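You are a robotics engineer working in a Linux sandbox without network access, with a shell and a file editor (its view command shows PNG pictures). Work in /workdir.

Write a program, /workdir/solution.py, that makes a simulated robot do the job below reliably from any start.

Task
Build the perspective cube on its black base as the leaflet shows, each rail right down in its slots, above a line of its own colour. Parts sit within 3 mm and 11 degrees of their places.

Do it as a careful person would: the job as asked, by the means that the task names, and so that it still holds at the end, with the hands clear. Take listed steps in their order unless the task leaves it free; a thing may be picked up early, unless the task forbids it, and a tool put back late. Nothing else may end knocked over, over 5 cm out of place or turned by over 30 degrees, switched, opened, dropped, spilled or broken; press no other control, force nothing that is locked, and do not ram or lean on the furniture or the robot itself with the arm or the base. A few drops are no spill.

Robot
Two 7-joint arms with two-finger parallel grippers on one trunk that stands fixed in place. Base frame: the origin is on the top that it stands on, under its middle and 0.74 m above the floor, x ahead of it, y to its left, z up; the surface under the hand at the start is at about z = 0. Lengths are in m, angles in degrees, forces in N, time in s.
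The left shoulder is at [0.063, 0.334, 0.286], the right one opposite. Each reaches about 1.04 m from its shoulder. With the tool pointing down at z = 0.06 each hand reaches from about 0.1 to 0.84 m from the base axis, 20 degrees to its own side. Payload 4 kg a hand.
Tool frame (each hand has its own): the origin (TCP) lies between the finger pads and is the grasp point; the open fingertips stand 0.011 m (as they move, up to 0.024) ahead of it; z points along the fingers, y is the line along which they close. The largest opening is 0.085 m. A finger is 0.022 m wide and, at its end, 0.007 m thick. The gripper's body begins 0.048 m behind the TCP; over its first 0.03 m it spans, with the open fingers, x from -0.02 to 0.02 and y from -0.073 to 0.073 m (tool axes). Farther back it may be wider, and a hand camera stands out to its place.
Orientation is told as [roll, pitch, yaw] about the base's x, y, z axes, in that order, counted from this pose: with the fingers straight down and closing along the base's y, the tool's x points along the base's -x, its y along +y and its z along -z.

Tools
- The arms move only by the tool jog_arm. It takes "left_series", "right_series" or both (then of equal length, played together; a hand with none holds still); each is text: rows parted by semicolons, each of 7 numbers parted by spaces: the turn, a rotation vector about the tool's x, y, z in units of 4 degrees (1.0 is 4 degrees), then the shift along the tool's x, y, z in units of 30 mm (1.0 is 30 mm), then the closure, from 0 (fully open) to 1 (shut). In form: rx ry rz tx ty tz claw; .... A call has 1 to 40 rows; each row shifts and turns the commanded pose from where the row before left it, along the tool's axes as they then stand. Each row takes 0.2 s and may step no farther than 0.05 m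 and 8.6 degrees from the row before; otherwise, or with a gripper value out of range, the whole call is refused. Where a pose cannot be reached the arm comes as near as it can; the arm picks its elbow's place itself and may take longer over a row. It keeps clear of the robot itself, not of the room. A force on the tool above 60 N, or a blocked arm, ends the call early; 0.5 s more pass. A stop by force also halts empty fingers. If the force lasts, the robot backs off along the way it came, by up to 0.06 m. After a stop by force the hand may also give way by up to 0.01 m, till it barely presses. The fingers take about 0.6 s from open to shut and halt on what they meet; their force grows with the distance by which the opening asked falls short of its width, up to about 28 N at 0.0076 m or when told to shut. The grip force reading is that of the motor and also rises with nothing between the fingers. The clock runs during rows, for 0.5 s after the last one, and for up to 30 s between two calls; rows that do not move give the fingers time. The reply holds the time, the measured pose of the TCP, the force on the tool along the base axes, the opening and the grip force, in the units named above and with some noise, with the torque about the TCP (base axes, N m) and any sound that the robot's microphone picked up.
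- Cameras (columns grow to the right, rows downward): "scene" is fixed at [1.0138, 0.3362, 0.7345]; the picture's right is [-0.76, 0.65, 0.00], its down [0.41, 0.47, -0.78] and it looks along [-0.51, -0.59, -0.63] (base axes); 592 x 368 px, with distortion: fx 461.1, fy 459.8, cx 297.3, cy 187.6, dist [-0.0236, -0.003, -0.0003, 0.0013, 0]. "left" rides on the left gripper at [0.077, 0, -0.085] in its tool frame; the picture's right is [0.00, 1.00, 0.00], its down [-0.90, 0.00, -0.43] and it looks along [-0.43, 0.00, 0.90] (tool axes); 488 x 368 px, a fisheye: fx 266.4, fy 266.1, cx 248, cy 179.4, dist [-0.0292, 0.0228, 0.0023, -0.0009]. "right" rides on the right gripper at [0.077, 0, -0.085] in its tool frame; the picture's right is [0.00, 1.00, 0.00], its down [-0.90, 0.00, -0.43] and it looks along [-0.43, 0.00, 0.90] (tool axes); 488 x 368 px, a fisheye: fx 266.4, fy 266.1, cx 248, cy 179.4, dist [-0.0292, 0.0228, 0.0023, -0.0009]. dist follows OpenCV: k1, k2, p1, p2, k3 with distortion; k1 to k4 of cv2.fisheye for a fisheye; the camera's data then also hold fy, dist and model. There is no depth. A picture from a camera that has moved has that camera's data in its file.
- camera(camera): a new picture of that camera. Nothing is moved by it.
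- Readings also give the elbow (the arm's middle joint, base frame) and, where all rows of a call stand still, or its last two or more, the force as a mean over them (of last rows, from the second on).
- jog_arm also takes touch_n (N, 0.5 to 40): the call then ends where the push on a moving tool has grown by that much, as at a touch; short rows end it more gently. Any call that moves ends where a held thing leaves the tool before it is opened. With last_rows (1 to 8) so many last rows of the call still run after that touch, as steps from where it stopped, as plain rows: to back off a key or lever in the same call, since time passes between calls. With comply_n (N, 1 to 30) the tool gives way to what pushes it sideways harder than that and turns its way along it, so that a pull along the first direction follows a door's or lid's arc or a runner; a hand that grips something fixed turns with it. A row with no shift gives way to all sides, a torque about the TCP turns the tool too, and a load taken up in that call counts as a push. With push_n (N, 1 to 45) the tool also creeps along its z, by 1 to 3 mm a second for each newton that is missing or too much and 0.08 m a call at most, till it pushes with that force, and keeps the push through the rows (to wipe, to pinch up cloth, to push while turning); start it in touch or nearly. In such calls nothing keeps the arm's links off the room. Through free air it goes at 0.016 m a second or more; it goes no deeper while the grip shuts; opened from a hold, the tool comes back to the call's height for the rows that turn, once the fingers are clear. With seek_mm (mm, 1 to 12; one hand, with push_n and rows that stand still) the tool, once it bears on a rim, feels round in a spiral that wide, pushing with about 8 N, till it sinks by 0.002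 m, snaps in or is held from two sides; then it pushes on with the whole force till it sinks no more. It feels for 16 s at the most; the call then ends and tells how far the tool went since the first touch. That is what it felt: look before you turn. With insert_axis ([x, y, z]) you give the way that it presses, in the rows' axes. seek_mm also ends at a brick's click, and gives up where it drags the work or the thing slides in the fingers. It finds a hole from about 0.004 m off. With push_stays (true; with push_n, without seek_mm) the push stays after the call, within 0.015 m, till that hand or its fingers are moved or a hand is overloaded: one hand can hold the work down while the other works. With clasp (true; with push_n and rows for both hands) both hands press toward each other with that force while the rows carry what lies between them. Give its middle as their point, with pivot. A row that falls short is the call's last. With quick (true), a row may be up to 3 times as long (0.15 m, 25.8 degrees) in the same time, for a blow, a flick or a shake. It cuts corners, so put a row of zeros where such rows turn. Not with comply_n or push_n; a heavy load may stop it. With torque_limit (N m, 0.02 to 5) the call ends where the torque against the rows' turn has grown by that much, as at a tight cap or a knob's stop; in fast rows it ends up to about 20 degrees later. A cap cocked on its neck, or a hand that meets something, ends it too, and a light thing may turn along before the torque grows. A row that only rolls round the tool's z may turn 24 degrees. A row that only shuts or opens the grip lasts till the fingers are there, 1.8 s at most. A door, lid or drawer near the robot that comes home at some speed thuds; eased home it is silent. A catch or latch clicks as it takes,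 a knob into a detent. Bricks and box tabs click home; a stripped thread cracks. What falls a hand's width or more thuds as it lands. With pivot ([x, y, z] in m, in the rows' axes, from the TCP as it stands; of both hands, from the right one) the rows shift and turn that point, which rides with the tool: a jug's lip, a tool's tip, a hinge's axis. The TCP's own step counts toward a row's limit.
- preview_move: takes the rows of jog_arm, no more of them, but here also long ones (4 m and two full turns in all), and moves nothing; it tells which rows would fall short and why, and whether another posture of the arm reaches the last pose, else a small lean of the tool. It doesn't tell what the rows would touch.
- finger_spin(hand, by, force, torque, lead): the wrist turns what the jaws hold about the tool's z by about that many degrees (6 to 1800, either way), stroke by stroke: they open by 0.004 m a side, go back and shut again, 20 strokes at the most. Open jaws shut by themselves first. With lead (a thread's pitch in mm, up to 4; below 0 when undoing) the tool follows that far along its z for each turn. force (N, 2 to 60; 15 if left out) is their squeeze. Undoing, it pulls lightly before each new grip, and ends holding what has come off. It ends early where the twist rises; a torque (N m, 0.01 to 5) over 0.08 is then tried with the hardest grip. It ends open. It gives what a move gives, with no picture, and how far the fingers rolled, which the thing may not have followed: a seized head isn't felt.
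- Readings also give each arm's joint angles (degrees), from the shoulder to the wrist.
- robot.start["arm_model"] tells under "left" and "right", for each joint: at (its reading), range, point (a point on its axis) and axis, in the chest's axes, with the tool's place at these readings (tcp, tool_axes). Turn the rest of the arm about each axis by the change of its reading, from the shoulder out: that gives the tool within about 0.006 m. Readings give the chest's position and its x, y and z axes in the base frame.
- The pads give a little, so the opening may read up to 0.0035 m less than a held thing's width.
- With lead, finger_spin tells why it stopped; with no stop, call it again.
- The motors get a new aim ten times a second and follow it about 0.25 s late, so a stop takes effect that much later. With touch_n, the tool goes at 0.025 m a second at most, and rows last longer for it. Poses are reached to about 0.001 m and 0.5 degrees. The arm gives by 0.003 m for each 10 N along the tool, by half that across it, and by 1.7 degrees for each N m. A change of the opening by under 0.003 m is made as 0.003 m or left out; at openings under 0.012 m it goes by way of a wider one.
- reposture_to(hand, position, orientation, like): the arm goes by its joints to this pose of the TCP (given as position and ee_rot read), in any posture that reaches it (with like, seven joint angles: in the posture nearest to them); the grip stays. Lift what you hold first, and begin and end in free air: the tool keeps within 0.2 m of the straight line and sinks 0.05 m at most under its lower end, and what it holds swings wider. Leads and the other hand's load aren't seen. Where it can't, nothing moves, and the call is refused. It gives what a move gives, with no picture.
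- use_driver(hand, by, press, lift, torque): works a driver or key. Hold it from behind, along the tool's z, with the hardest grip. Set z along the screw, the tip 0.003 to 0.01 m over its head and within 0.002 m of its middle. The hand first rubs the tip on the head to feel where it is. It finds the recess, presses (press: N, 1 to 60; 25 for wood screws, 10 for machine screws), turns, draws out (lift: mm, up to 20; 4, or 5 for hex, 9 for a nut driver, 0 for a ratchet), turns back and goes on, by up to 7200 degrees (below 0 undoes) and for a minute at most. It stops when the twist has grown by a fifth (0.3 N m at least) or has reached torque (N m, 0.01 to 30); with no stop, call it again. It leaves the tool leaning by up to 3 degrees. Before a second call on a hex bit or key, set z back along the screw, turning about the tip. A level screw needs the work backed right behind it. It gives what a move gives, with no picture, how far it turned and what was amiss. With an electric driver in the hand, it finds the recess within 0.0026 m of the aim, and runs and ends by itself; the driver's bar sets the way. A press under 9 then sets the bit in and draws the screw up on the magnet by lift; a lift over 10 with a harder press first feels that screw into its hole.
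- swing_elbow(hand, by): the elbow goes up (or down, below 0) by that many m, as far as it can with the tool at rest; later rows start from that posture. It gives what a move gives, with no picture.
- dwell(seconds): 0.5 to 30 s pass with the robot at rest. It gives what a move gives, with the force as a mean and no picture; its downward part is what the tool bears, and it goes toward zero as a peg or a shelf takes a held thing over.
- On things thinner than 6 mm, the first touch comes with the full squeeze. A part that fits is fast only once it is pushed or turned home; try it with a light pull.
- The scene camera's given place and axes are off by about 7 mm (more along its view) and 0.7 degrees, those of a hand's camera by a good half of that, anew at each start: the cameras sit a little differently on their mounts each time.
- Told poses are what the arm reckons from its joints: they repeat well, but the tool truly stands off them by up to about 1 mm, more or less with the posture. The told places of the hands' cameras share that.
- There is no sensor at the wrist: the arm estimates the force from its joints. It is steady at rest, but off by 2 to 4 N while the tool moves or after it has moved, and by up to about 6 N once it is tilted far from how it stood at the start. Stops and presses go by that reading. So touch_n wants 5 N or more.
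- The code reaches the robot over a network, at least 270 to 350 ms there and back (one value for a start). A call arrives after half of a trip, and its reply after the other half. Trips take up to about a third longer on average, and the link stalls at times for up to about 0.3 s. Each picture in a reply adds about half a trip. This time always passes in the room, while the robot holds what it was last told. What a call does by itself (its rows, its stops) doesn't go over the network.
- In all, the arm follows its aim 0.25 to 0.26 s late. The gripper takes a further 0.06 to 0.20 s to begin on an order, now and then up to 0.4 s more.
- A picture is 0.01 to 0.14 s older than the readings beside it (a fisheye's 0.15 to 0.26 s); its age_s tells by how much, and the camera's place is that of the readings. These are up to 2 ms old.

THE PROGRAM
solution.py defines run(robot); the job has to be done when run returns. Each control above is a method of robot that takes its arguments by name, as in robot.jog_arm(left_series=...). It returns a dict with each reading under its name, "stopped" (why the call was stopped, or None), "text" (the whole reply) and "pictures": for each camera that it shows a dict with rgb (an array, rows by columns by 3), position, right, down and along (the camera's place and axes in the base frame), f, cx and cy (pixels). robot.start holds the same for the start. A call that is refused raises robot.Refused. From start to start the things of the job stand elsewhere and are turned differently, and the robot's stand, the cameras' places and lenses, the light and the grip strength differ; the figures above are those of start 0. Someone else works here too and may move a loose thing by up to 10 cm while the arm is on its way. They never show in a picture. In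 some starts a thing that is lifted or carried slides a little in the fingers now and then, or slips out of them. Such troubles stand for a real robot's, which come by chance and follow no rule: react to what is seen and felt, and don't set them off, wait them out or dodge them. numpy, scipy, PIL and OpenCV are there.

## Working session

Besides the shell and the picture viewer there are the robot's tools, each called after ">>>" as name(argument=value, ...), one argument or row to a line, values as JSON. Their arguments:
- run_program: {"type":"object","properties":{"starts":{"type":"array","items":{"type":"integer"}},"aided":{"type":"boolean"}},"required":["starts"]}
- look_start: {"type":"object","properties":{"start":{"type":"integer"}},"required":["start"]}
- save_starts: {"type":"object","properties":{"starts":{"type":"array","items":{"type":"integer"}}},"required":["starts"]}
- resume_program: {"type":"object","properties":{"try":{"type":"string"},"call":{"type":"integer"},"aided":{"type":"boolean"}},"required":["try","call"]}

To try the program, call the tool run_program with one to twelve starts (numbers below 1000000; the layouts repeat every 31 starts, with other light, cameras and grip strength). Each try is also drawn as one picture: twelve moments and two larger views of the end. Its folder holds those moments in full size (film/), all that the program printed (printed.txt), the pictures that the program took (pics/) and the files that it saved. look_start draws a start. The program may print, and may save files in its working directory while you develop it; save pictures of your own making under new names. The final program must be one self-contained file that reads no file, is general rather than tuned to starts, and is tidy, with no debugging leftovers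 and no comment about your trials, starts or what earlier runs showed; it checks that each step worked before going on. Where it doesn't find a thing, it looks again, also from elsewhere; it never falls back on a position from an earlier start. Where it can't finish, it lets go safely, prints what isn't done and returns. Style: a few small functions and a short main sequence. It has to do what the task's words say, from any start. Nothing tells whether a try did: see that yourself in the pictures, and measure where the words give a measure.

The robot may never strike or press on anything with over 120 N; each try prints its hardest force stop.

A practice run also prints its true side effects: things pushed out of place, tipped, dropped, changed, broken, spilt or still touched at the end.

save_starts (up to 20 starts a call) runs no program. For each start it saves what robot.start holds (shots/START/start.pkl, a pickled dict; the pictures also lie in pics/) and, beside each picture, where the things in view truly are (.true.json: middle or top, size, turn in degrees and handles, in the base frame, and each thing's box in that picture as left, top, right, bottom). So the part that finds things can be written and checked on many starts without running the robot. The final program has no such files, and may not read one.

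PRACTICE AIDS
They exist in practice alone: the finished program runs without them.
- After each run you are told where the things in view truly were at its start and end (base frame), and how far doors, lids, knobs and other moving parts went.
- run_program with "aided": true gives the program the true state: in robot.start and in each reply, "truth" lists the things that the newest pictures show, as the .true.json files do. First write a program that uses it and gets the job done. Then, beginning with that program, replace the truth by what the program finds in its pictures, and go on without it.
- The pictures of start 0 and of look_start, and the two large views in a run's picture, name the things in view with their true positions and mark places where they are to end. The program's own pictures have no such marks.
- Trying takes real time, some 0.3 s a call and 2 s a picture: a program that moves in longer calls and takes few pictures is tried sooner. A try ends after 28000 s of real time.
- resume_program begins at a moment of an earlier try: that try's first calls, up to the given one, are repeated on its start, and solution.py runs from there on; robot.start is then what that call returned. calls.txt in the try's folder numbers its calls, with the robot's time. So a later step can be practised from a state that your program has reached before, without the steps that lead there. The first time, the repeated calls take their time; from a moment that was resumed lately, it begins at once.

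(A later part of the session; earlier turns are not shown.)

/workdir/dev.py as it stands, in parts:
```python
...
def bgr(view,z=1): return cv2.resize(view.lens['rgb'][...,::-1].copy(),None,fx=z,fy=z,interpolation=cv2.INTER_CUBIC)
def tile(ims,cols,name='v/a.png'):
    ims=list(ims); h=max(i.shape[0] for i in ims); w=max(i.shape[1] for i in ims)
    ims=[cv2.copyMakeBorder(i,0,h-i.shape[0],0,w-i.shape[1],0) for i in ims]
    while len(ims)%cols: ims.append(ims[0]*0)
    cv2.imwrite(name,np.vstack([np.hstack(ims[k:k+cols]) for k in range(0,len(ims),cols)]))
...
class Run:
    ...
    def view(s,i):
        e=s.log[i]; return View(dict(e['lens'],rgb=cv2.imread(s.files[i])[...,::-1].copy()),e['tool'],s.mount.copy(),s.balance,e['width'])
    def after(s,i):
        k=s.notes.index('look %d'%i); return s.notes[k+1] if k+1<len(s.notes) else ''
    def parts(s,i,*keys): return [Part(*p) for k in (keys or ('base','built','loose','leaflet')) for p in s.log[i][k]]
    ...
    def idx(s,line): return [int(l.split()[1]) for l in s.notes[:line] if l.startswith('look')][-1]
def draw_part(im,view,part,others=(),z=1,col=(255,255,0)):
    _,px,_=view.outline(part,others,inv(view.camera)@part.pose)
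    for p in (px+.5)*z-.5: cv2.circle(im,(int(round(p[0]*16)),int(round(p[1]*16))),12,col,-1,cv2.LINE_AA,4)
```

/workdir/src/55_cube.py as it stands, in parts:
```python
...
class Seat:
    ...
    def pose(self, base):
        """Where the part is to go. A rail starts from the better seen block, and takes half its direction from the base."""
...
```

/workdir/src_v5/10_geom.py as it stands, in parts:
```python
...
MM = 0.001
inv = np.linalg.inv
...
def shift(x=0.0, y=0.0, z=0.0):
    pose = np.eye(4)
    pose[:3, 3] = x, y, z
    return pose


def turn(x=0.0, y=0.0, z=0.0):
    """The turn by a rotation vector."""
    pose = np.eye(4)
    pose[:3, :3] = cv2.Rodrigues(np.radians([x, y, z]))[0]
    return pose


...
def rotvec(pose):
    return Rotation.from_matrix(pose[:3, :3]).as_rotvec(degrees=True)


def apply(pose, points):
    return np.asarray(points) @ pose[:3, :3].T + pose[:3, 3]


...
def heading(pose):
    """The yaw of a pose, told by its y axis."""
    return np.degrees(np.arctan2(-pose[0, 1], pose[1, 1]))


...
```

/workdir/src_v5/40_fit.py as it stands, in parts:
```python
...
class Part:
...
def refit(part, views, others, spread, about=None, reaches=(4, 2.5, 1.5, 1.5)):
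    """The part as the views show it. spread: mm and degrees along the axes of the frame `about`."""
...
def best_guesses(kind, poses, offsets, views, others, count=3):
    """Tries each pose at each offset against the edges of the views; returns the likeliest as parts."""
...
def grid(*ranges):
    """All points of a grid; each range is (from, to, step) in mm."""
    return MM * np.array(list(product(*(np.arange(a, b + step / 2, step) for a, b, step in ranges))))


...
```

```bash
cd /workdir && sed -n '626,636p;692,720p;772,830p' runs/021_start117/notes.txt | grep -v '^again\|^look' | cut -c1-160
```

```text
===== post 4
chose blue [185.6 -76.6  35.3] yaw -99.0 tilt 90.0 q0.78 cost 17.9 pitch 30 yaw -180 tips [-3.68  0.   41.37]
rearrange blue [185.6 -76.6  35.3] yaw -99.0 tilt 90.0 q0.78 to blue [ 195.  -586.7   92. ] yaw 0.0 tilt 0.0 q0.00
jog 8 {} off [ 0.66 -0.26 -0.3 ] [-0.1  0.1 -0. ] w 27.5 F [0.4, 1.0, 1.6] J [-30   6 -51  93   5  84 -22] None
jog swing J [ 38   3 -15  94   1  83  41] off 0.3 None
jog swing J [ 82   2  -6  95   0  83 100] off 0.4 None
jog 20 {} off [-0.3  -0.2   0.15] [-0.1  -0.   -0.06] w 27.5 F [-0.4, 2.3, 1.9] J [136  51  -9 130  50  65  -6] None
pick blue [185.3 -77.3  35.7] yaw -167.9 tilt 90.0 q0.19 was blue [185.6 -76.6  35.3] yaw -99.0 tilt 90.0 q0.78 
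SETBACK the blue part is no longer there
jog 3 {} off [ 0.06  0.33 -0.5 ] [ 0.2  0.1 -0. ] w 85.1 F [1.1, -2.2, 1.7] J [  7   7  26  83  -3  91 124] None
===== post 4
chose blue [185.5 -76.5  35.2] yaw -83.2 tilt 90.0 q0.78 cost 7.7 pitch -0 yaw -60 tips [-1.  0. -0.]
rearrange blue [185.5 -76.5  35.2] yaw -83.2 tilt 90.0 q0.78 to blue [445.1 -81.5  18. ] yaw 3.4 tilt 90.0 q0.00
jog 10 {} off [-0.13 -0.9   0.2 ] [-0.2   0.2   0.48] w 27.5 F [2.9, 0.4, 1.4] J [-69   4 -18  93   1  83  -1] None
jog swing J [ -9   3 -15  94   1  84 -28] off 0.5 None
jog swing J [ 46   2 -18  94   1  83 -56] off 0.1 None
jog 13 {} off [-0.04  0.67 -0.43] [-0.2   0.2   0.04] w 27.5 F [1.1, 1.4, 1.8] J [ 48  16 -18 131   9  35 -65] None
pick blue [185.  -76.2  35.5] yaw -20.3 tilt 90.0 q0.76 was blue [185.5 -76.5  35.2] yaw -83.2 tilt 90.0 q0.78 
jog 4 {} off [0.83 0.74 0.08] [-0.18  0.17  0.1 ] w 27.5 F [0.4, 2.0, 0.0] J [ 49  17 -18 131  10  33 -66] None
jog 18 {'touch_n': 8} off [-1.35 -1.12 -0.12] [ 0.02 -0.13 -0.2 ] w 27.5 F [-0.3, 2.9, 3.1] J [ 55  26 -12 135  15  20 -71] None
jog 3 {} off [0.08 0.11 0.7 ] [-0. -0.  0.] w 17.9 F [-0.8, 2.9, 3.2] J [ 55  26 -12 135  15  20 -71] None
jog 6 {} off [ 0.17  0.23 -0.6 ] [ 0.   0.1 -0. ] w 17.9 F [1.1, 1.8, -0.7] J [ 51  20 -16 133  12  28 -67] None
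jog 23 {} off [-0.65 -0.4   1.24] [ 0.1  0.1 -0.1] w 17.9 F [-1.4, 1.1, 1.0] J [  3  44 -41 101  37  49  58] None
hold q0.63 (0.63) slid [-0.15 -0.03 -0.5 ] [ 0.03 -0.11  0.04] 
bearer base [ 289.9 -315.7   27. ] yaw -0.2 tilt 0.0 q0.77 moved [ 0.    0.64 -0.06] 
jog 6 {} off [ 0.63  0.01 -0.11] [ 0.13 -0.02 -0.06] w 17.9 F [0.2, 1.7, -0.4] J [  8  46 -40 102  39  47  54] None
jog 5 {'touch_n': 12} off [0.56 0.32 0.49] [ 0.13 -0.02 -0.06] w 17.9 F [1.6, 2.5, 0.6] J [  8  47 -38 102  40  45  53] None
jog 5 {'touch_n': 12} off [ 0.16  1.24 -5.91] [-0.17 -0.12  0.34] w 17.9 F [0.6, 3.5, 1.0] J [  9  48 -38 102  40  44  52] stopped in row 5 (right hand): the fo
short -0.1
jog 3 {} off [-0.61 -1.15  0.2 ] [ 0.1  0.  -0. ] w 37.8 F [1.0, 3.7, 0.3] J [  9  48 -38 103  40  44  52] None
jog 6 {} off [ 0.22  0.01 -0.4 ] [-0.1 -0.  -0. ] w 37.8 F [1.4, 0.6, 0.3] J [  6  42 -43 100  35  52  57] None
placed blue [446.6 -81.3  16.4] yaw 23.3 tilt 90.0 q0.76 moved [ 0.39 -1.18 -1.43] 
jog 3 {} off [ 0.06  0.33 -0.5 ] [ 0.2  0.1 -0. ] w 85.1 F [1.2, -1.0, 1.6] J [  7   7  26  83  -3  91 124] None
jog 16 {} off [ 0.27 -0.13 -0.1 ] [-0.1  -0.    0.03] w 37.8 F [1.3, 2.1, 0.0] J [-20   6 -57  93   5  83  82] None
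jog swing J [-27   3  -7  94   0  83  44] off 0.4 None
jog swing J [-74   3  -2  93   0  84   0] off 0.5 None
===== post 4
chose blue [446.  -80.4  17.6] yaw -142.9 tilt 90.0 q0.66 cost 16.0 pitch -45 yaw -90 tips [-1.93  0.   36.93]
jog 12 {} off [-0.56 -0.63  0.2 ] [ 0.1  0.2 -0. ] w 27.5 F [-0.1, 1.3, -1.7] J [-60   4 -25  93   2  83  -1] None
jog swing J [  8   3 -13  94   1  83  99] off 0.4 None
jog 19 {} off [ 0.75 -0.15  0.5 ] [-0.13  0.2  -0.07] w 27.5 F [-0.3, 1.7, -1.8] J [ -6  54  -5  85 -35  72 143] None
pick blue [446.1 -80.4  17.5] yaw 145.7 tilt 90.0 q0.83 was blue [446.  -80.4  17.6] yaw -142.9 tilt 90.0 q0.66 
jog 4 {} off [-0.19  0.08 -0.26] [-0.09  0.16 -0.23] w 27.5 F [0.8, 2.2, -3.1] J [ -5  54  -5  86 -36  71 143] None
jog 18 {'touch_n': 8} off [0.18 0.49 0.14] [0.35 0.06 0.12] w 27.5 F [2.0, 0.4, -0.4] J [ -3  57  -7  90 -38  63 144] None
jog 3 {} off [ 0.01  0.12 -0.27] [-0.1 -0.1  0. ] w 17.9 F [2.1, 0.6, -0.1] J [ -3  57  -7  90 -38  63 144] None
jog 6 {} off [-0.54 -0.49  0.45] [-0. -0.  0.] w 17.9 F [-0.4, 1.6, -0.8] J [ -3  53  -7  90 -37  66 142] None
jog 22 {} off [ 0.41  0.4  -0.67] [ 0.28 -0.1  -0.  ] w 17.9 F [2.1, -0.6, -2.1] J [ 71  20   9 120  16  82  19] None
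hold q0.54 (0.54) slid [-0.25 -0.02  0.64] [-0.07 -0.61  0.12] 
bearer block [ 205.7 -231.    47. ] yaw -90.1 tilt 0.0 q0.80 moved [ 0.19  0.2  -0.  ] TRUTH err [-0.3 -0.  -0. ] yaw -0.1 tilt 0
jog 6 {} off [ 0.3  -0.22 -0.71] [-0.36 -0.32  0.04] w 17.9 F [2.2, 0.1, -0.5] J [ 72  24   8 118  15  80  18] None
jog 5 {'touch_n': 12} off [-5.8   0.46 -5.37] [-0.07 -0.12 -0.17] w 17.9 F [3.4, 0.7, 0.7] J [ 72  24   7 118  15  80  18] stopped in row 4 (right hand): the fo
short 14.9
jog 5 {} off [0.71 0.1  0.01] [-0.   0.1 -0. ] w 17.9 F [1.3, 0.1, -0.6] J [ 72  23   7 117  15  82  18] None
jog 8 {} off [-0.41 -0.4  -0.29] [0.28 0.08 0.18] w 17.9 F [1.0, 1.4, 0.3] J [ 70  19   8 120  16  82  19] None
hold q0.55 (0.55) slid [ 1.01 -0.01  0.99] [0.04 0.25 0.  ] 
bearer block [ 205.8 -231.1   47. ] yaw -89.7 tilt 0.0 q0.84 moved [ 0.05 -0.07  0.01] TRUTH err [-0.2 -0.1 -0. ] yaw 0.3 tilt 0
jog 6 {} off [-0.27  0.15 -0.66] [-0.25  0.03  0.12] w 17.9 F [1.0, -0.2, 1.2] J [ 71  23   6 118  15  81  17] None
jog 5 {'touch_n': 12} off [-4.49 -0.26 -4.93] [-0.25  0.03  0.12] w 17.9 F [0.5, -0.6, 1.9] J [ 71  24   6 118  15  80  17] stopped in row 4 (right hand): the f
short 13.7
jog 5 {} off [0.45 0.2  0.03] [ 0.19 -0.2  -0.21] w 17.9 F [-0.3, 0.6, -0.6] J [ 71  23   6 117  15  82  18] None
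jog 7 {} off [-0.27 -0.23 -0.1 ] [ 0.11  0.03 -0.02] w 17.9 F [0.0, 0.9, 2.2] J [ 70  19   6 120  17  83  19] None
hold q0.55 (0.55) slid [-0.03  0.05 -0.05] [-0.02  0.21  0.04] 
bearer block [ 205.7 -231.2   47. ] yaw -90.0 tilt 0.0 q0.81 moved [-0.05 -0.09  0.01] TRUTH err [-0.3 -0.2  0. ] yaw 0.0 tilt 0
jog 6 {} off [-0.15  0.5  -0.27] [0.09 0.23 0.01] w 17.9 F [0.4, 0.6, 2.3] J [ 70  24   6 117  15  81  17] None
jog 5 {'touch_n': 12} off [-4.3  -0.01 -5.01] [-0.3  -0.07  0.22] w 17.9 F [1.6, -0.1, 2.4] J [ 70  25   5 118  16  80  16] stopped in row 5 (right hand): the f
short 13.6
jog 5 {} off [ 0.15 -0.    0.71] [ 0. -0. -0.] w 17.9 F [0.1, 0.3, -0.4] J [ 70  23   5 117  16  82  17] None
jog 8 {} off [ 0.14 -0.4  -0.12] [-0.01 -0.27  0.01] w 17.9 F [-0.2, 2.0, 0.6] J [ 69  19   5 120  17  83  18] None
hold q0.56 (0.56) slid [-0.02  0.04  0.13] [0.01 0.03 0.02] 
bearer block [ 205.8 -230.9   47. ] yaw -89.9 tilt 0.0 q0.80 moved [0.14 0.22 0.  ] TRUTH err [-0.2  0.1  0. ] yaw 0.1 tilt 0
jog 6 {} off [-0.71  0.21 -0.18] [ 0.19  0.16 -0.18] w 17.9 F [0.5, 0.6, -0.1] J [ 69  24   4 117  16  81  17] None
jog 5 {'touch_n': 12} off [-4.51  0.39 -4.71] [-0.03 -0.13  0.1 ] w 17.9 F [1.1, 2.0, 1.4] J [ 70  24   4 118  16  80  16] stopped in row 4 (right hand): the fo
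short 13.5
jog 5 {} off [0.13 0.   0.27] [-0.  0. -0.] w 17.9 F [-0.2, 0.1, 0.1] J [ 70  23   4 117  16  82  17] None
SETBACK post 4 does not go in
jog 3 {} off [ 0.04  0.23 -0.3 ] [ 0.2  0.1 -0. ] w 85.1 F [0.4, -0.3, 1.1] J [  6   7  26  83  -3  91 124] None
jog 23 {} off [ 0.49 -0.41  0.13] [-0.11  0.13  0.01] w 17.9 F [1.2, 2.6, 0.8] J [ -8  54 -11  88 -32  67 139] None
hold q0.69 (0.54) slid [-2.77 -0.11  1.91] [ 0.07 -2.87  0.03] 
bearer base [ 289.7 -316.4   27. ] yaw -0.2 tilt 0.0 q0.00 moved [0. 0. 0.] 
jog 6 {} off [-0.41 -0.25 -0.51] [-0.11 -0.23 -0.16] w 17.9 F [0.6, 2.3, 1.3] J [ -8  57 -13  89 -34  64 141] None
jog 5 {'touch_n': 12} off [0.46 0.07 0.01] [ 0.12 -0.04  0.18] w 17.9 F [-0.7, 2.3, -1.9] J [ -8  58 -13  89 -34  64 141] None
jog 6 {'touch_n': 12} off [ 3.63  0.35 -2.74] [ 0.14  0.46 -0.02] w 17.9 F [-1.0, 1.6, 1.3] J [ -8  60 -14  88 -34  64 142] stopped in row 6 (right hand): the f
short -1.5
jog 3 {} off [-0.43 -0.47 -0.18] [-0.05 -0.5  -0.13] w 37.8 F [-1.0, 2.4, 0.4] J [ -8  59 -13  89 -34  63 142] None
jog 6 {} off [-0.12  0.28 -0.58] [ 0. -0. -0.] w 37.8 F [0.7, 2.5, -2.1] J [ -8  52 -14  89 -33  68 138] None
placed blue [446.  -79.3  16.3] yaw 106.8 tilt 89.3 q0.80 moved [-0.05  0.51 -0.15] 
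jog 19 {} off [-0.13  0.26 -0.7 ] [-0.1  -0.1   0.29] w 37.8 F [1.1, 2.4, -0.1] J [  8   3 -18  94   1  83  93] None
jog swing J [-13   3   5  94   0  84  48] off 0.7 None
```

```bash
cd /workdir && cat > t46.py <<'E'
from dev import *
r=Run('021_start117'); ims=[]
for i in [i for i in range(r.idx(772),r.idx(830)+1) if r.after(i).startswith('hold')]:
    v=r.view(i); kind,ih=r.log[i]['held']; part=Part(kind,v.tool@ih); tool=v.tool
    pads = shift(*apply(tool, (0, 0, 0.015))) @ turn(z=heading(tool))
    swung = [pads @ turn(y=pitch) @ inv(pads) @ part.pose for pitch in range(-24, 25, 3)]
    out=[]
    for sought,spread in ((0,.4),(6,2)):
        offsets = grid((-sought, sought, 1), (0, 0, 1), (-18, 10, 1)) @ pads[:3, :3].T
        fits = [refit(g, [v], [], (spread, 0.3, 2, 0.3, 1.5, 0.3), about=pads) for g in [part] + best_guesses(kind, swung, offsets, [v], [])]
        print(i,sought,[(round(f.quality,2),np.round((apply(inv(pads)@f.pose,(0,0,-.079*np.sign(f.pose[2,2])))-apply(inv(pads)@part.pose,(0,0,-.079*np.sign(f.pose[2,2]))))/MM,1)[[0,2]],round(rotvec(inv(pads)@f.pose@inv(part.pose)@pads)[1],1)) for f in fits])
    im=bgr(v,2); draw_part(im,v,fits[0],z=2); ims.append(im[:,300:700])
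v=r.view(r.idx(635)); im=bgr(v,2); p=[p for p in r.parts(r.idx(635),'loose') if p.kind=='blue'][0]; draw_part(im,v,p,z=2)
tile([ims[0],ims[-1],im[:,300:700]],3)
E
OMP_NUM_THREADS=1 python3 t46.py | sed 's/np.float64//g; s/array//g'
```

```text
117 0 [((0.54), ([ 1.5, -0.3]), (-0.6)), ((0.58), ([9.4, 0.3]), (-4.3)), ((0.57), ([9.4, 0.3]), (-4.4)), ((0.54), ([ 1.5, -0.3]), (-0.6))]
117 6 [((0.56), ([ 1.2, -0.3]), (0.2)), ((0.57), ([ 9.4, -0.2]), (-2.8)), ((0.56), ([9.6, 0.2]), (-4.8)), ((0.6), ([8.7, 0.1]), (-2.0))]
118 0 [((0.55), ([-0.4, -1.4]), (0.2)), ((0.6), ([ 7.5, -1.3]), (-3.4)), ((0.45), ([13.8, -0.2]), (-6.4)), ((0.57), ([-0.3, -1.4]), (0.2))]
118 6 [((0.56), ([-0.7, -1.3]), (0.9)), ((0.58), ([ 7., -1.]), (-2.5)), ((0.59), ([ 7. , -1.5]), (-1.2)), ((0.56), ([ 7.7, -1. ]), (-4.6))]
119 0 [((0.55), ([-0.3,  0.1]), (0.2)), ((0.58), ([7.7, 0.3]), (-3.5)), ((0.55), ([-0.3,  0.1]), (0.2)), ((0.47), ([14. ,  1.4]), (-6.5))]
119 6 [((0.57), ([-0.6,  0.2]), (0.9)), ((0.58), ([7.2, 0.6]), (-2.5)), ((0.58), ([7.2, 0.1]), (-1.2)), ((0.57), ([8. , 0.4]), (-4.5))]
120 0 [((0.56), ([ 0.1, -0.1]), (0.0)), ((0.59), ([7.9, 0.4]), (-3.6)), ((0.48), ([14.3,  1.5]), (-6.6)), ((0.56), ([ 0.1, -0.1]), (0.0))]
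120 6 [((0.56), ([-0.2,  0. ]), (0.6)), ((0.58), ([7.8, 0.3]), (-2.9)), ((0.6), ([7.5, 0. ]), (-1.5)), ((0.57), ([8.2, 0.4]), (-4.6))]
121 0 [((0.54), ([ 0.2, -1. ]), (0.1)), ((0.63), ([ 0.4, -7. ]), (-1.1)), ((0.69), ([ 0.7, -7.3]), (-2.9)), ((0.53), ([ 0.2, -9. ]), (1.0))]
121 6 [((0.53), ([ 0.2, -1.3]), (0.2)), ((0.64), ([ 0.4, -7. ]), (-1.1)), ((0.68), ([-0.3, -8.2]), (-3.0)), ((0.55), ([ 0.2, -8.2]), (0.7))]
```

View /workdir/v/a.png

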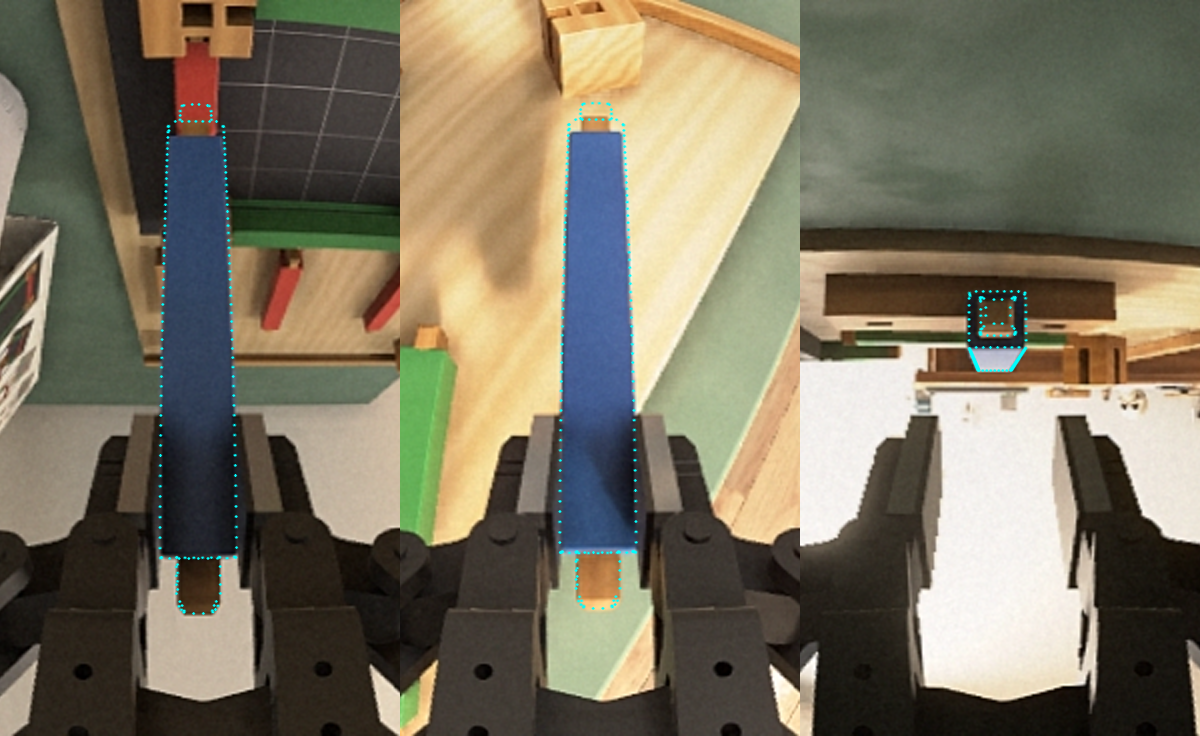

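```bash
cd /workdir && ls && cat build.sh && cat src/70_job.py
```

```text
__pycache__
a.txt
b.txt
build.sh
cal.pkl
cal0.pkl
cal0.py
dev.py
dims.py
drop_hook.py
ev.sh
final_v1.py
lib0.py
mont.py
pics
rep.sh
resume.py
runs
shots
sim.py
solution.py
src
src_v1
src_v2
src_v3
src_v4
src_v5
start0
t1.py
t10.py
t11.py
t12.py
t13.py
t14.py
t15.py
t16.py
t17.py
t18.py
t19.py
t2.py
t20.py
t21.py
t22.py
t23.py
t24.py
t25.py
t26.py
t27.py
t28.py
t29.py
t3.py
t30.py
t31.py
t32.py
t33.py
t34.py
t35.py
t36.py
t37.py
t38.py
t39.py
t4.py
t40.py
t41.py
t42.py
t43.py
t44.py
t45.py
t46.py
t5.py
t6.py
t7.py
t8.py
t9.py
v
vis0.py
x1.py
x2.py
#!/bin/bash
# build.sh [final | drop RATE]
cd /workdir
if [ "$1" = final ]; then cat src/[0-8]*.py | grep -v '#DBG' > solution.py; else cat src/*.py > solution.py; fi
if [ "$1" = drop ]; then cat drop_hook.py >> solution.py; echo "DROP_RATE = $2" >> solution.py; fi
python3 -m py_compile solution.py && wc -l solution.py


# ---------------------------------------------------------------- picking and placing

def recheck(bench, part, view, spread):
    """A part as a close view shows it, sought around where it was last seen."""
    offsets = grid((-15, 15, 1), (-15, 15, 1), (0, 0, 1))
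    others = [other for other in bench.parts if other is not part]
    guesses = [part] + best_guesses(part.kind, [part.pose], offsets, [view], others)
    return max((refit(guess, [view], others, spread) for guess in guesses), key=lambda fit: fit.quality)


def pick(bench, part, way, grip):
    """Takes a part with a grip, after a close look, and lifts it a little."""
    hand, grip = bench.hand, way @ grip
    hand.opening = thickness(part.kind) + PLAY
    part.misses += 2
    bench.tried.append(part.pose @ grip)
    bench.travel(part.pose @ grip @ shift(z=-HOVER))
    tilt = 0.3 if np.abs(part.pose[2, :3]).max() > 0.9999 else 3
    view = bench.look()
    seen = recheck(bench, part, view, (4, 4, 1, tilt, tilt, 4))
    note("pick", show(seen), "was", show(part), against_truth(seen))  #DBG
    if seen.quality < 0.45:
        raise Setback("the %s part is no longer there" % part.kind)
    part.pose = seen.pose
    tool, hover = part.pose @ grip, part.pose @ grip @ shift(z=0.008 - HOVER)
    if turn_right_way(part, [view], bench.parts) or bench.room(tool, hand.opening, bench.obstacles(part)) == 0:
        raise Setback("the %s part lies otherwise than it seemed" % part.kind)
    hand.move(hover)
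    if hand.feel(tool, 8) < 0.004:
        hand.set_opening(0)
    if abs(hand.width - thickness(part.kind)) > 0.004:
        hand.set_opening(max(hand.width, thickness(part.kind)) + PLAY)
        hand.move(hover)
        raise Setback("the fingers did not get hold of the %s part" % part.kind)
    bench.loose.remove(part)
    bench.held, bench.in_hand, bench.taken_from = part, inv(grip), part.pose
    bench.in_hand[[0, 2], 3] = apply(inv(hand.pose), part.centre)[[0, 2]]
    hand.move(shift(z=0.035) @ hand.pose, pace=0.4)


def check_hold(bench, hand):
    if hand.width < 0.005:
        raise Setback("the %s part has slipped out of the fingers" % bench.held.kind)


def measure_hold(bench, view):
    """Sees how the part sits in the fingers; it may have slid or swung between the pads."""
    part, tool = bench.held, view.tool
    part.pose = tool @ bench.in_hand
    pads = shift(*apply(tool, (0, 0, 0.015))) @ turn(z=heading(tool))
    swung = [pads @ turn(y=pitch) @ inv(pads) @ part.pose for pitch in range(-24, 25, 3)]
    sought, spread = (0, 0.4) if part.kind == "blue" else (16, 2)  # a post's outline tells little of its distance
    offsets = grid((-sought, sought, 1), (0, 0, 1), (-18, 10, 1)) @ pads[:3, :3].T
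    fits = [refit(guess, [view], [], (spread, 0.3, 2, 0.3, 1.5, 0.3), about=pads)
            for guess in [part] + best_guesses(part.kind, swung, offsets, [view], [])]
    best = max(fits, key=lambda fit: fit.quality + 0.12 * (fit is fits[0]))
    note("hold q%.2f (%.2f) slid" % (best.quality, fits[0].quality), apply(inv(tool), best.centre) / MM - bench.in_hand[:3, 3] / MM, rotvec(inv(tool) @ best.pose @ inv(bench.in_hand)), against_truth(best))  #DBG
    if best.quality > 0.35:
        part.pose, bench.in_hand = best.pose, inv(tool) @ best.pose


def measure_bearers(bench, seat, view):
    """Sees exactly where the parts are that the held part is to go on."""
    others = bench.parts + [bench.held]
    for part in [bearer.part for bearer, _ in seat.anchors] or [bench.base]:
        if part.kind == "blue":
            seen = refit(part, [view], others, (1, 1, 0.2, 1, 1, 2), about=shift(*apply(part.pose, (0, 0, -0.065))))
        else:
            seen = refit(part, [view], others, (1, 1, 0.2, 0.05, 0.05, 0.1 if part is bench.base else 2))
        note("bearer", show(seen), "moved", (seen.centre - part.centre) / MM, against_truth(seen))  #DBG
        part.pose, part.quality = seen.pose if seen.quality > 0.4 else part.pose, seen.quality


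def rail_entry(end, press):
    """A rail's poses over its seat: one end dips in and is set against its block, then the other end follows."""
    foot = shift(end * 0.064, 0, -0.009)
    return [shift(end * along * MM, 0, height * MM) @ foot @ turn(y=end * tilt) @ inv(foot)
            for along, height, tilt in ((-3, 34, 5), (-3, 24, 5), (press, 24, 5), (press, 23, 0), (0, 20, 0))]


def way_in(bench, seat, grip, attempt):
    """The tool's poses from just above a seat down into it; later attempts aim a little differently."""
    target, cloud = seat.pose(bench.base), bench.obstacles()
    ahead = turn(z=heading(target @ grip))[:3, 0]
    if len(seat.anchors) == 2:
        end = -np.sign(ahead @ target[:3, 0])
        entries = [[target @ pose for pose in rail_entry(side, 1.2 + 0.6 * attempt)] + [target] for side in (end, -end)]
    else:
        aside = shift(*ahead * (0, 0.0016, -0.0016, 0)[attempt])
        entries = [[shift(z=seat.depth + 0.005) @ aside @ target, shift(z=seat.depth / 2) @ aside @ target, target]]
    rooms = [min(bench.room(pose @ grip, bench.hand.width + PLAY, cloud) for pose in entry) for entry in entries]
    if max(rooms) == 0 or bench.hand.margin(target @ grip) < -6:
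        raise Setback("the hand has no room as it holds the %s part" % seat.kind)
    return [pose @ grip for pose in entries[np.argmax(np.minimum(rooms, 0.008))]]


def lower(bench, seat, way, attempt=0):
    """Lowers the held part into a seat; returns how far above it the part has stopped."""
    hand = bench.hand
    tool = seat.pose(bench.base) @ inv(bench.in_hand @ way)
    back = -unit(tool[:3, 0] * (1, 1, 0)) * (0.01 if len(seat.anchors) == 2 else 0.025)
    bench.travel(shift(*back[:2], seat.depth + 0.025) @ tool)
    check_hold(bench, hand)
    view = bench.look()
    measure_hold(bench, view)
    measure_bearers(bench, seat, view)
    first, *entry, home = way_in(bench, seat, inv(bench.in_hand @ way), attempt)
    hand.move(shift(z=0.007) @ first, first)
    if all(hand.feel(pose, 12) < 0.004 for pose in entry):
        hand.feel(shift(z=-0.006) @ home, 12)
    check_hold(bench, hand)
    note("short %.1f" % ((hand.pose[2, 3] - home[2, 3]) / MM))  #DBG
    return hand.pose[2, 3] - home[2, 3]


def release(bench):
    """Lets go of the held part, draws back and sees where it has come to rest."""
    hand, part = bench.hand, bench.held
    part.pose, bench.held = hand.pose @ bench.in_hand, None
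    bench.loose.append(part)
    roomy = bench.room(hand.pose, hand.width + 2 * PLAY, bench.obstacles(part)) > 0.002
    hand.set_opening(hand.width + PLAY * (2 if roomy else 1))
    hand.move(shift(z=HOVER) @ hand.pose, pace=0.6)
    seen = recheck(bench, part, bench.look(), (2, 2, 2, 1, 1, 3))
    note("placed", show(seen), "moved", (seen.centre - part.centre) / MM, against_truth(seen))  #DBG
    part.pose, part.quality = seen.pose, seen.quality


def fill(bench, seat, part, way, grip):
    """Brings a part into a seat and checks that it sits there."""
    pick(bench, part, way, grip)
    for attempt in range(4):
        short = lower(bench, seat, way, attempt)
        if short < 0.003:
            break
        bench.hand.move(shift(z=max(seat.depth + 0.012 - short, 0.005)) @ bench.hand.pose, pace=0.3)
    else:
        raise Setback("%s does not go in" % seat.name)
    release(bench)
    if part.quality > 0.45:
        seat.accept(part, bench.base)
    if not seat.part:
        raise Setback("%s is not seen in its place" % seat.name)
    bench.loose.remove(part)
```

```bash
cd /workdir && grep -n "measure_hold" src/*.py; cat src/75_mend.py src/80_main.py; awk 'length>125 {print FILENAME": "FNR": "length}' src/[0-8]*.py
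```

```text
src/70_job.py:48:def measure_hold(bench, view):
src/70_job.py:107:    measure_hold(bench, view)
src/75_mend.py:16:    measure_hold(bench, bench.look())


# ---------------------------------------------------------------- parts that lie awkwardly

def lay_down(bench, rest, way):
    lower(bench, Seat("", bench.held.kind, inv(bench.base.pose) @ rest), way)
    release(bench)


def roll_over(bench):
    """The left hand takes the held rail by its end and gives it a quarter turn between the opened fingers."""
    hand, helper = bench.hand, bench.helper
    lying = max(SPUN[bench.held.kind], key=lambda way: (bench.in_hand @ way)[0, 0] - (bench.in_hand @ way)[2, 2])
    bench.travel(shift(0.45, -0.15, 0.35) @ turn(z=-90) @ inv(bench.in_hand @ lying))
    note("ROLL")  #DBG
    measure_hold(bench, bench.look())
    vice = hand.pose @ bench.in_hand @ lying @ shift(-0.062) @ turn(y=90) @ turn(z=180)
    helper.opening = 0.04
    helper.move(vice @ shift(z=-0.07))
    helper.feel(vice, 8)
    helper.set_opening(0)
    check_hold(bench, helper)
    hand.set_opening(0.045)
    helper.play([vice @ turn(z=roll) for roll in (*range(-6, -91, -6), -90, -90)])
    hand.set_opening(0)
    check_hold(bench, hand)
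    bench.in_hand = bench.in_hand @ turn(x=90)
    helper.set_opening(0.04)
    helper.play([vice @ turn(z=-90) @ shift(z=-back) for back in (0.02, 0.05, 0.08)]
                + [vice @ turn(z=roll) @ shift(z=-0.08) for roll in range(-84, 1, 6)])
    park(helper)


def drag_clear(bench, part):
    """Draws a hemmed-in part toward free room, with the shut fingertips on its top."""
    hand, cloud = bench.hand, bench.obstacles(part)
    beside = cloud[cloud[:, 2] > bottom(part.kind, part.pose) + 0.004]
    top = part.centre + (0, 0, thickness(part.kind) / 2 / np.abs(part.pose[2, :3]).max() + fingertip(0))
    steps = [turn(z=way)[:3, 0] * 0.035 for way in range(0, 360, 30)]
    step = max(steps, key=lambda step: sum(min(distances(beside, shift(*s * step) @ part.pose, part.shape.boxes).min(), 0.02)
                                           for s in (0.25, 0.5, 1)))
    tools = [shift(*top) @ turn(z=yaw) @ DOWN for yaw in range(0, 360, 15)]
    tool = max(tools, key=lambda tool: min(min(bench.room(pose, 0, cloud), hand.margin(pose) * MM) + 0.002 * abs(tool[:3, 0] @ unit(step))
                                           for pose in (tool, shift(*step) @ tool)))
    if min(bench.room(pose, 0, cloud) for pose in (tool, shift(*step) @ tool)) == 0 or hand.margin(tool) < 0:
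        raise Setback("the %s part cannot be reached" % part.kind)
    note("drag", show(part), step / MM, heading(tool))  #DBG
    hand.opening = 0
    bench.travel(shift(z=0.02) @ tool)
    hand.feel(shift(z=-0.006) @ tool, 6)
    hand.play([shift(*s * step) @ hand.pose for s in np.linspace(0, 1, 10)], push_n=8)
    part.pose = shift(*step) @ part.pose
    hand.move(shift(z=0.03) @ hand.pose)


def rearrange(bench, parts):
    """Makes one of the parts easier to use: lays it down elsewhere and better side up, or draws it clear."""
    for part in sorted(parts, key=lambda part: part.misses):
        for rest in resting_poses(bench, part):
            choice = choose(bench, [part], rest, SPUN[part.kind])
            if choice:
                _, way, grip = choice
                note("rearrange", show(part), "to", show(Part(part.kind, rest @ inv(way))))  #DBG
                pick(bench, part, way, grip)
                if part.kind in ("red", "green") and abs(way[2, 2]) < 0.5 and grip[2, 2] < -0.9:
                    roll_over(bench)
                    way = turn(x=-90) @ way
                return lay_down(bench, rest, way)
    part = min(parts, key=lambda part: part.misses)
    part.misses += 1
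    drag_clear(bench, part)


def park(helper):
    """Takes the left hand out of the way; what it still holds is let go down on the table."""
    rest = helper.from_polar(15, 0.36, 0.4, 60)
    helper.move(rest)
    if helper.opening == 0 and helper.width > 0.005:
        helper.feel(shift(z=-0.35) @ rest, 6)
        helper.set_opening(Hand.OPEN)
        helper.move(rest)


def free_hands(bench):
    """Lays down what the right hand still holds, where it came from if that can be done, and parks the left one."""
    part = bench.held
    park(bench.helper)
    if part and bench.hand.width > 0.005:
        def awkward(choice):
            tool = choice[0] @ inv(bench.in_hand @ choice[1])
            return strain(bench, part.kind, tool, shift(z=HOVER) @ tool, cloud) == np.inf

        cloud = bench.obstacles()
        lay_down(bench, *min(product((bench.taken_from, *resting_poses(bench, part)), [turn()] + SPUN[part.kind]), key=awkward))
    bench.held = None


# ---------------------------------------------------------------- the job

ATTEMPTS = 20


def build(bench):
    """Fills the empty seats in order. Whatever lies loose on the base is dealt with first."""
    for seat in bench.empty_seats:
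        note("=====", seat.name)  #DBG
        strays = [part for part in bench.loose
                  if np.abs(apply(inv(bench.base.pose), part.centre)[:2]).max() < 0.125 and part.misses < 6]
        parts = strays or [part for part in bench.loose if part.kind == seat.kind]
        if not parts:
            raise Setback("no part was found for %s" % seat.name)
        choice = choose(bench, [part for part in parts if part.kind == seat.kind], seat.pose(bench.base), ALIKE[seat.kind])
        if not choice:
            return rearrange(bench, parts)
        fill(bench, seat, *choice)


def run(robot):
    bench = Bench(robot)
    for attempt in range(ATTEMPTS + 1):
        try:
            free_hands(bench)
            survey(bench, attempt)
            if not bench.empty_seats or attempt == ATTEMPTS:
                break
            build(bench)
        except (Setback, robot.Refused) as setback:
            print("Setback:", setback)
            note("SETBACK", setback)  #DBG
    print("Not done:", ", ".join(seat.name for seat in bench.empty_seats) or "nothing")
src/15_shapes.py: 76: 128
src/20_hand.py: 31: 130
src/20_hand.py: 34: 130
src/20_hand.py: 62: 293
src/20_hand.py: 87: 126
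src/20_hand.py: 92: 127
src/50_find.py: 61: 128
src/50_find.py: 81: 126
src/50_find.py: 83: 129
src/50_find.py: 99: 132
src/50_find.py: 109: 130
src/50_find.py: 115: 126
src/50_find.py: 153: 134
src/65_grips.py: 69: 239
src/70_job.py: 59: 211
src/75_mend.py: 43: 138
src/75_mend.py: 94: 128
```

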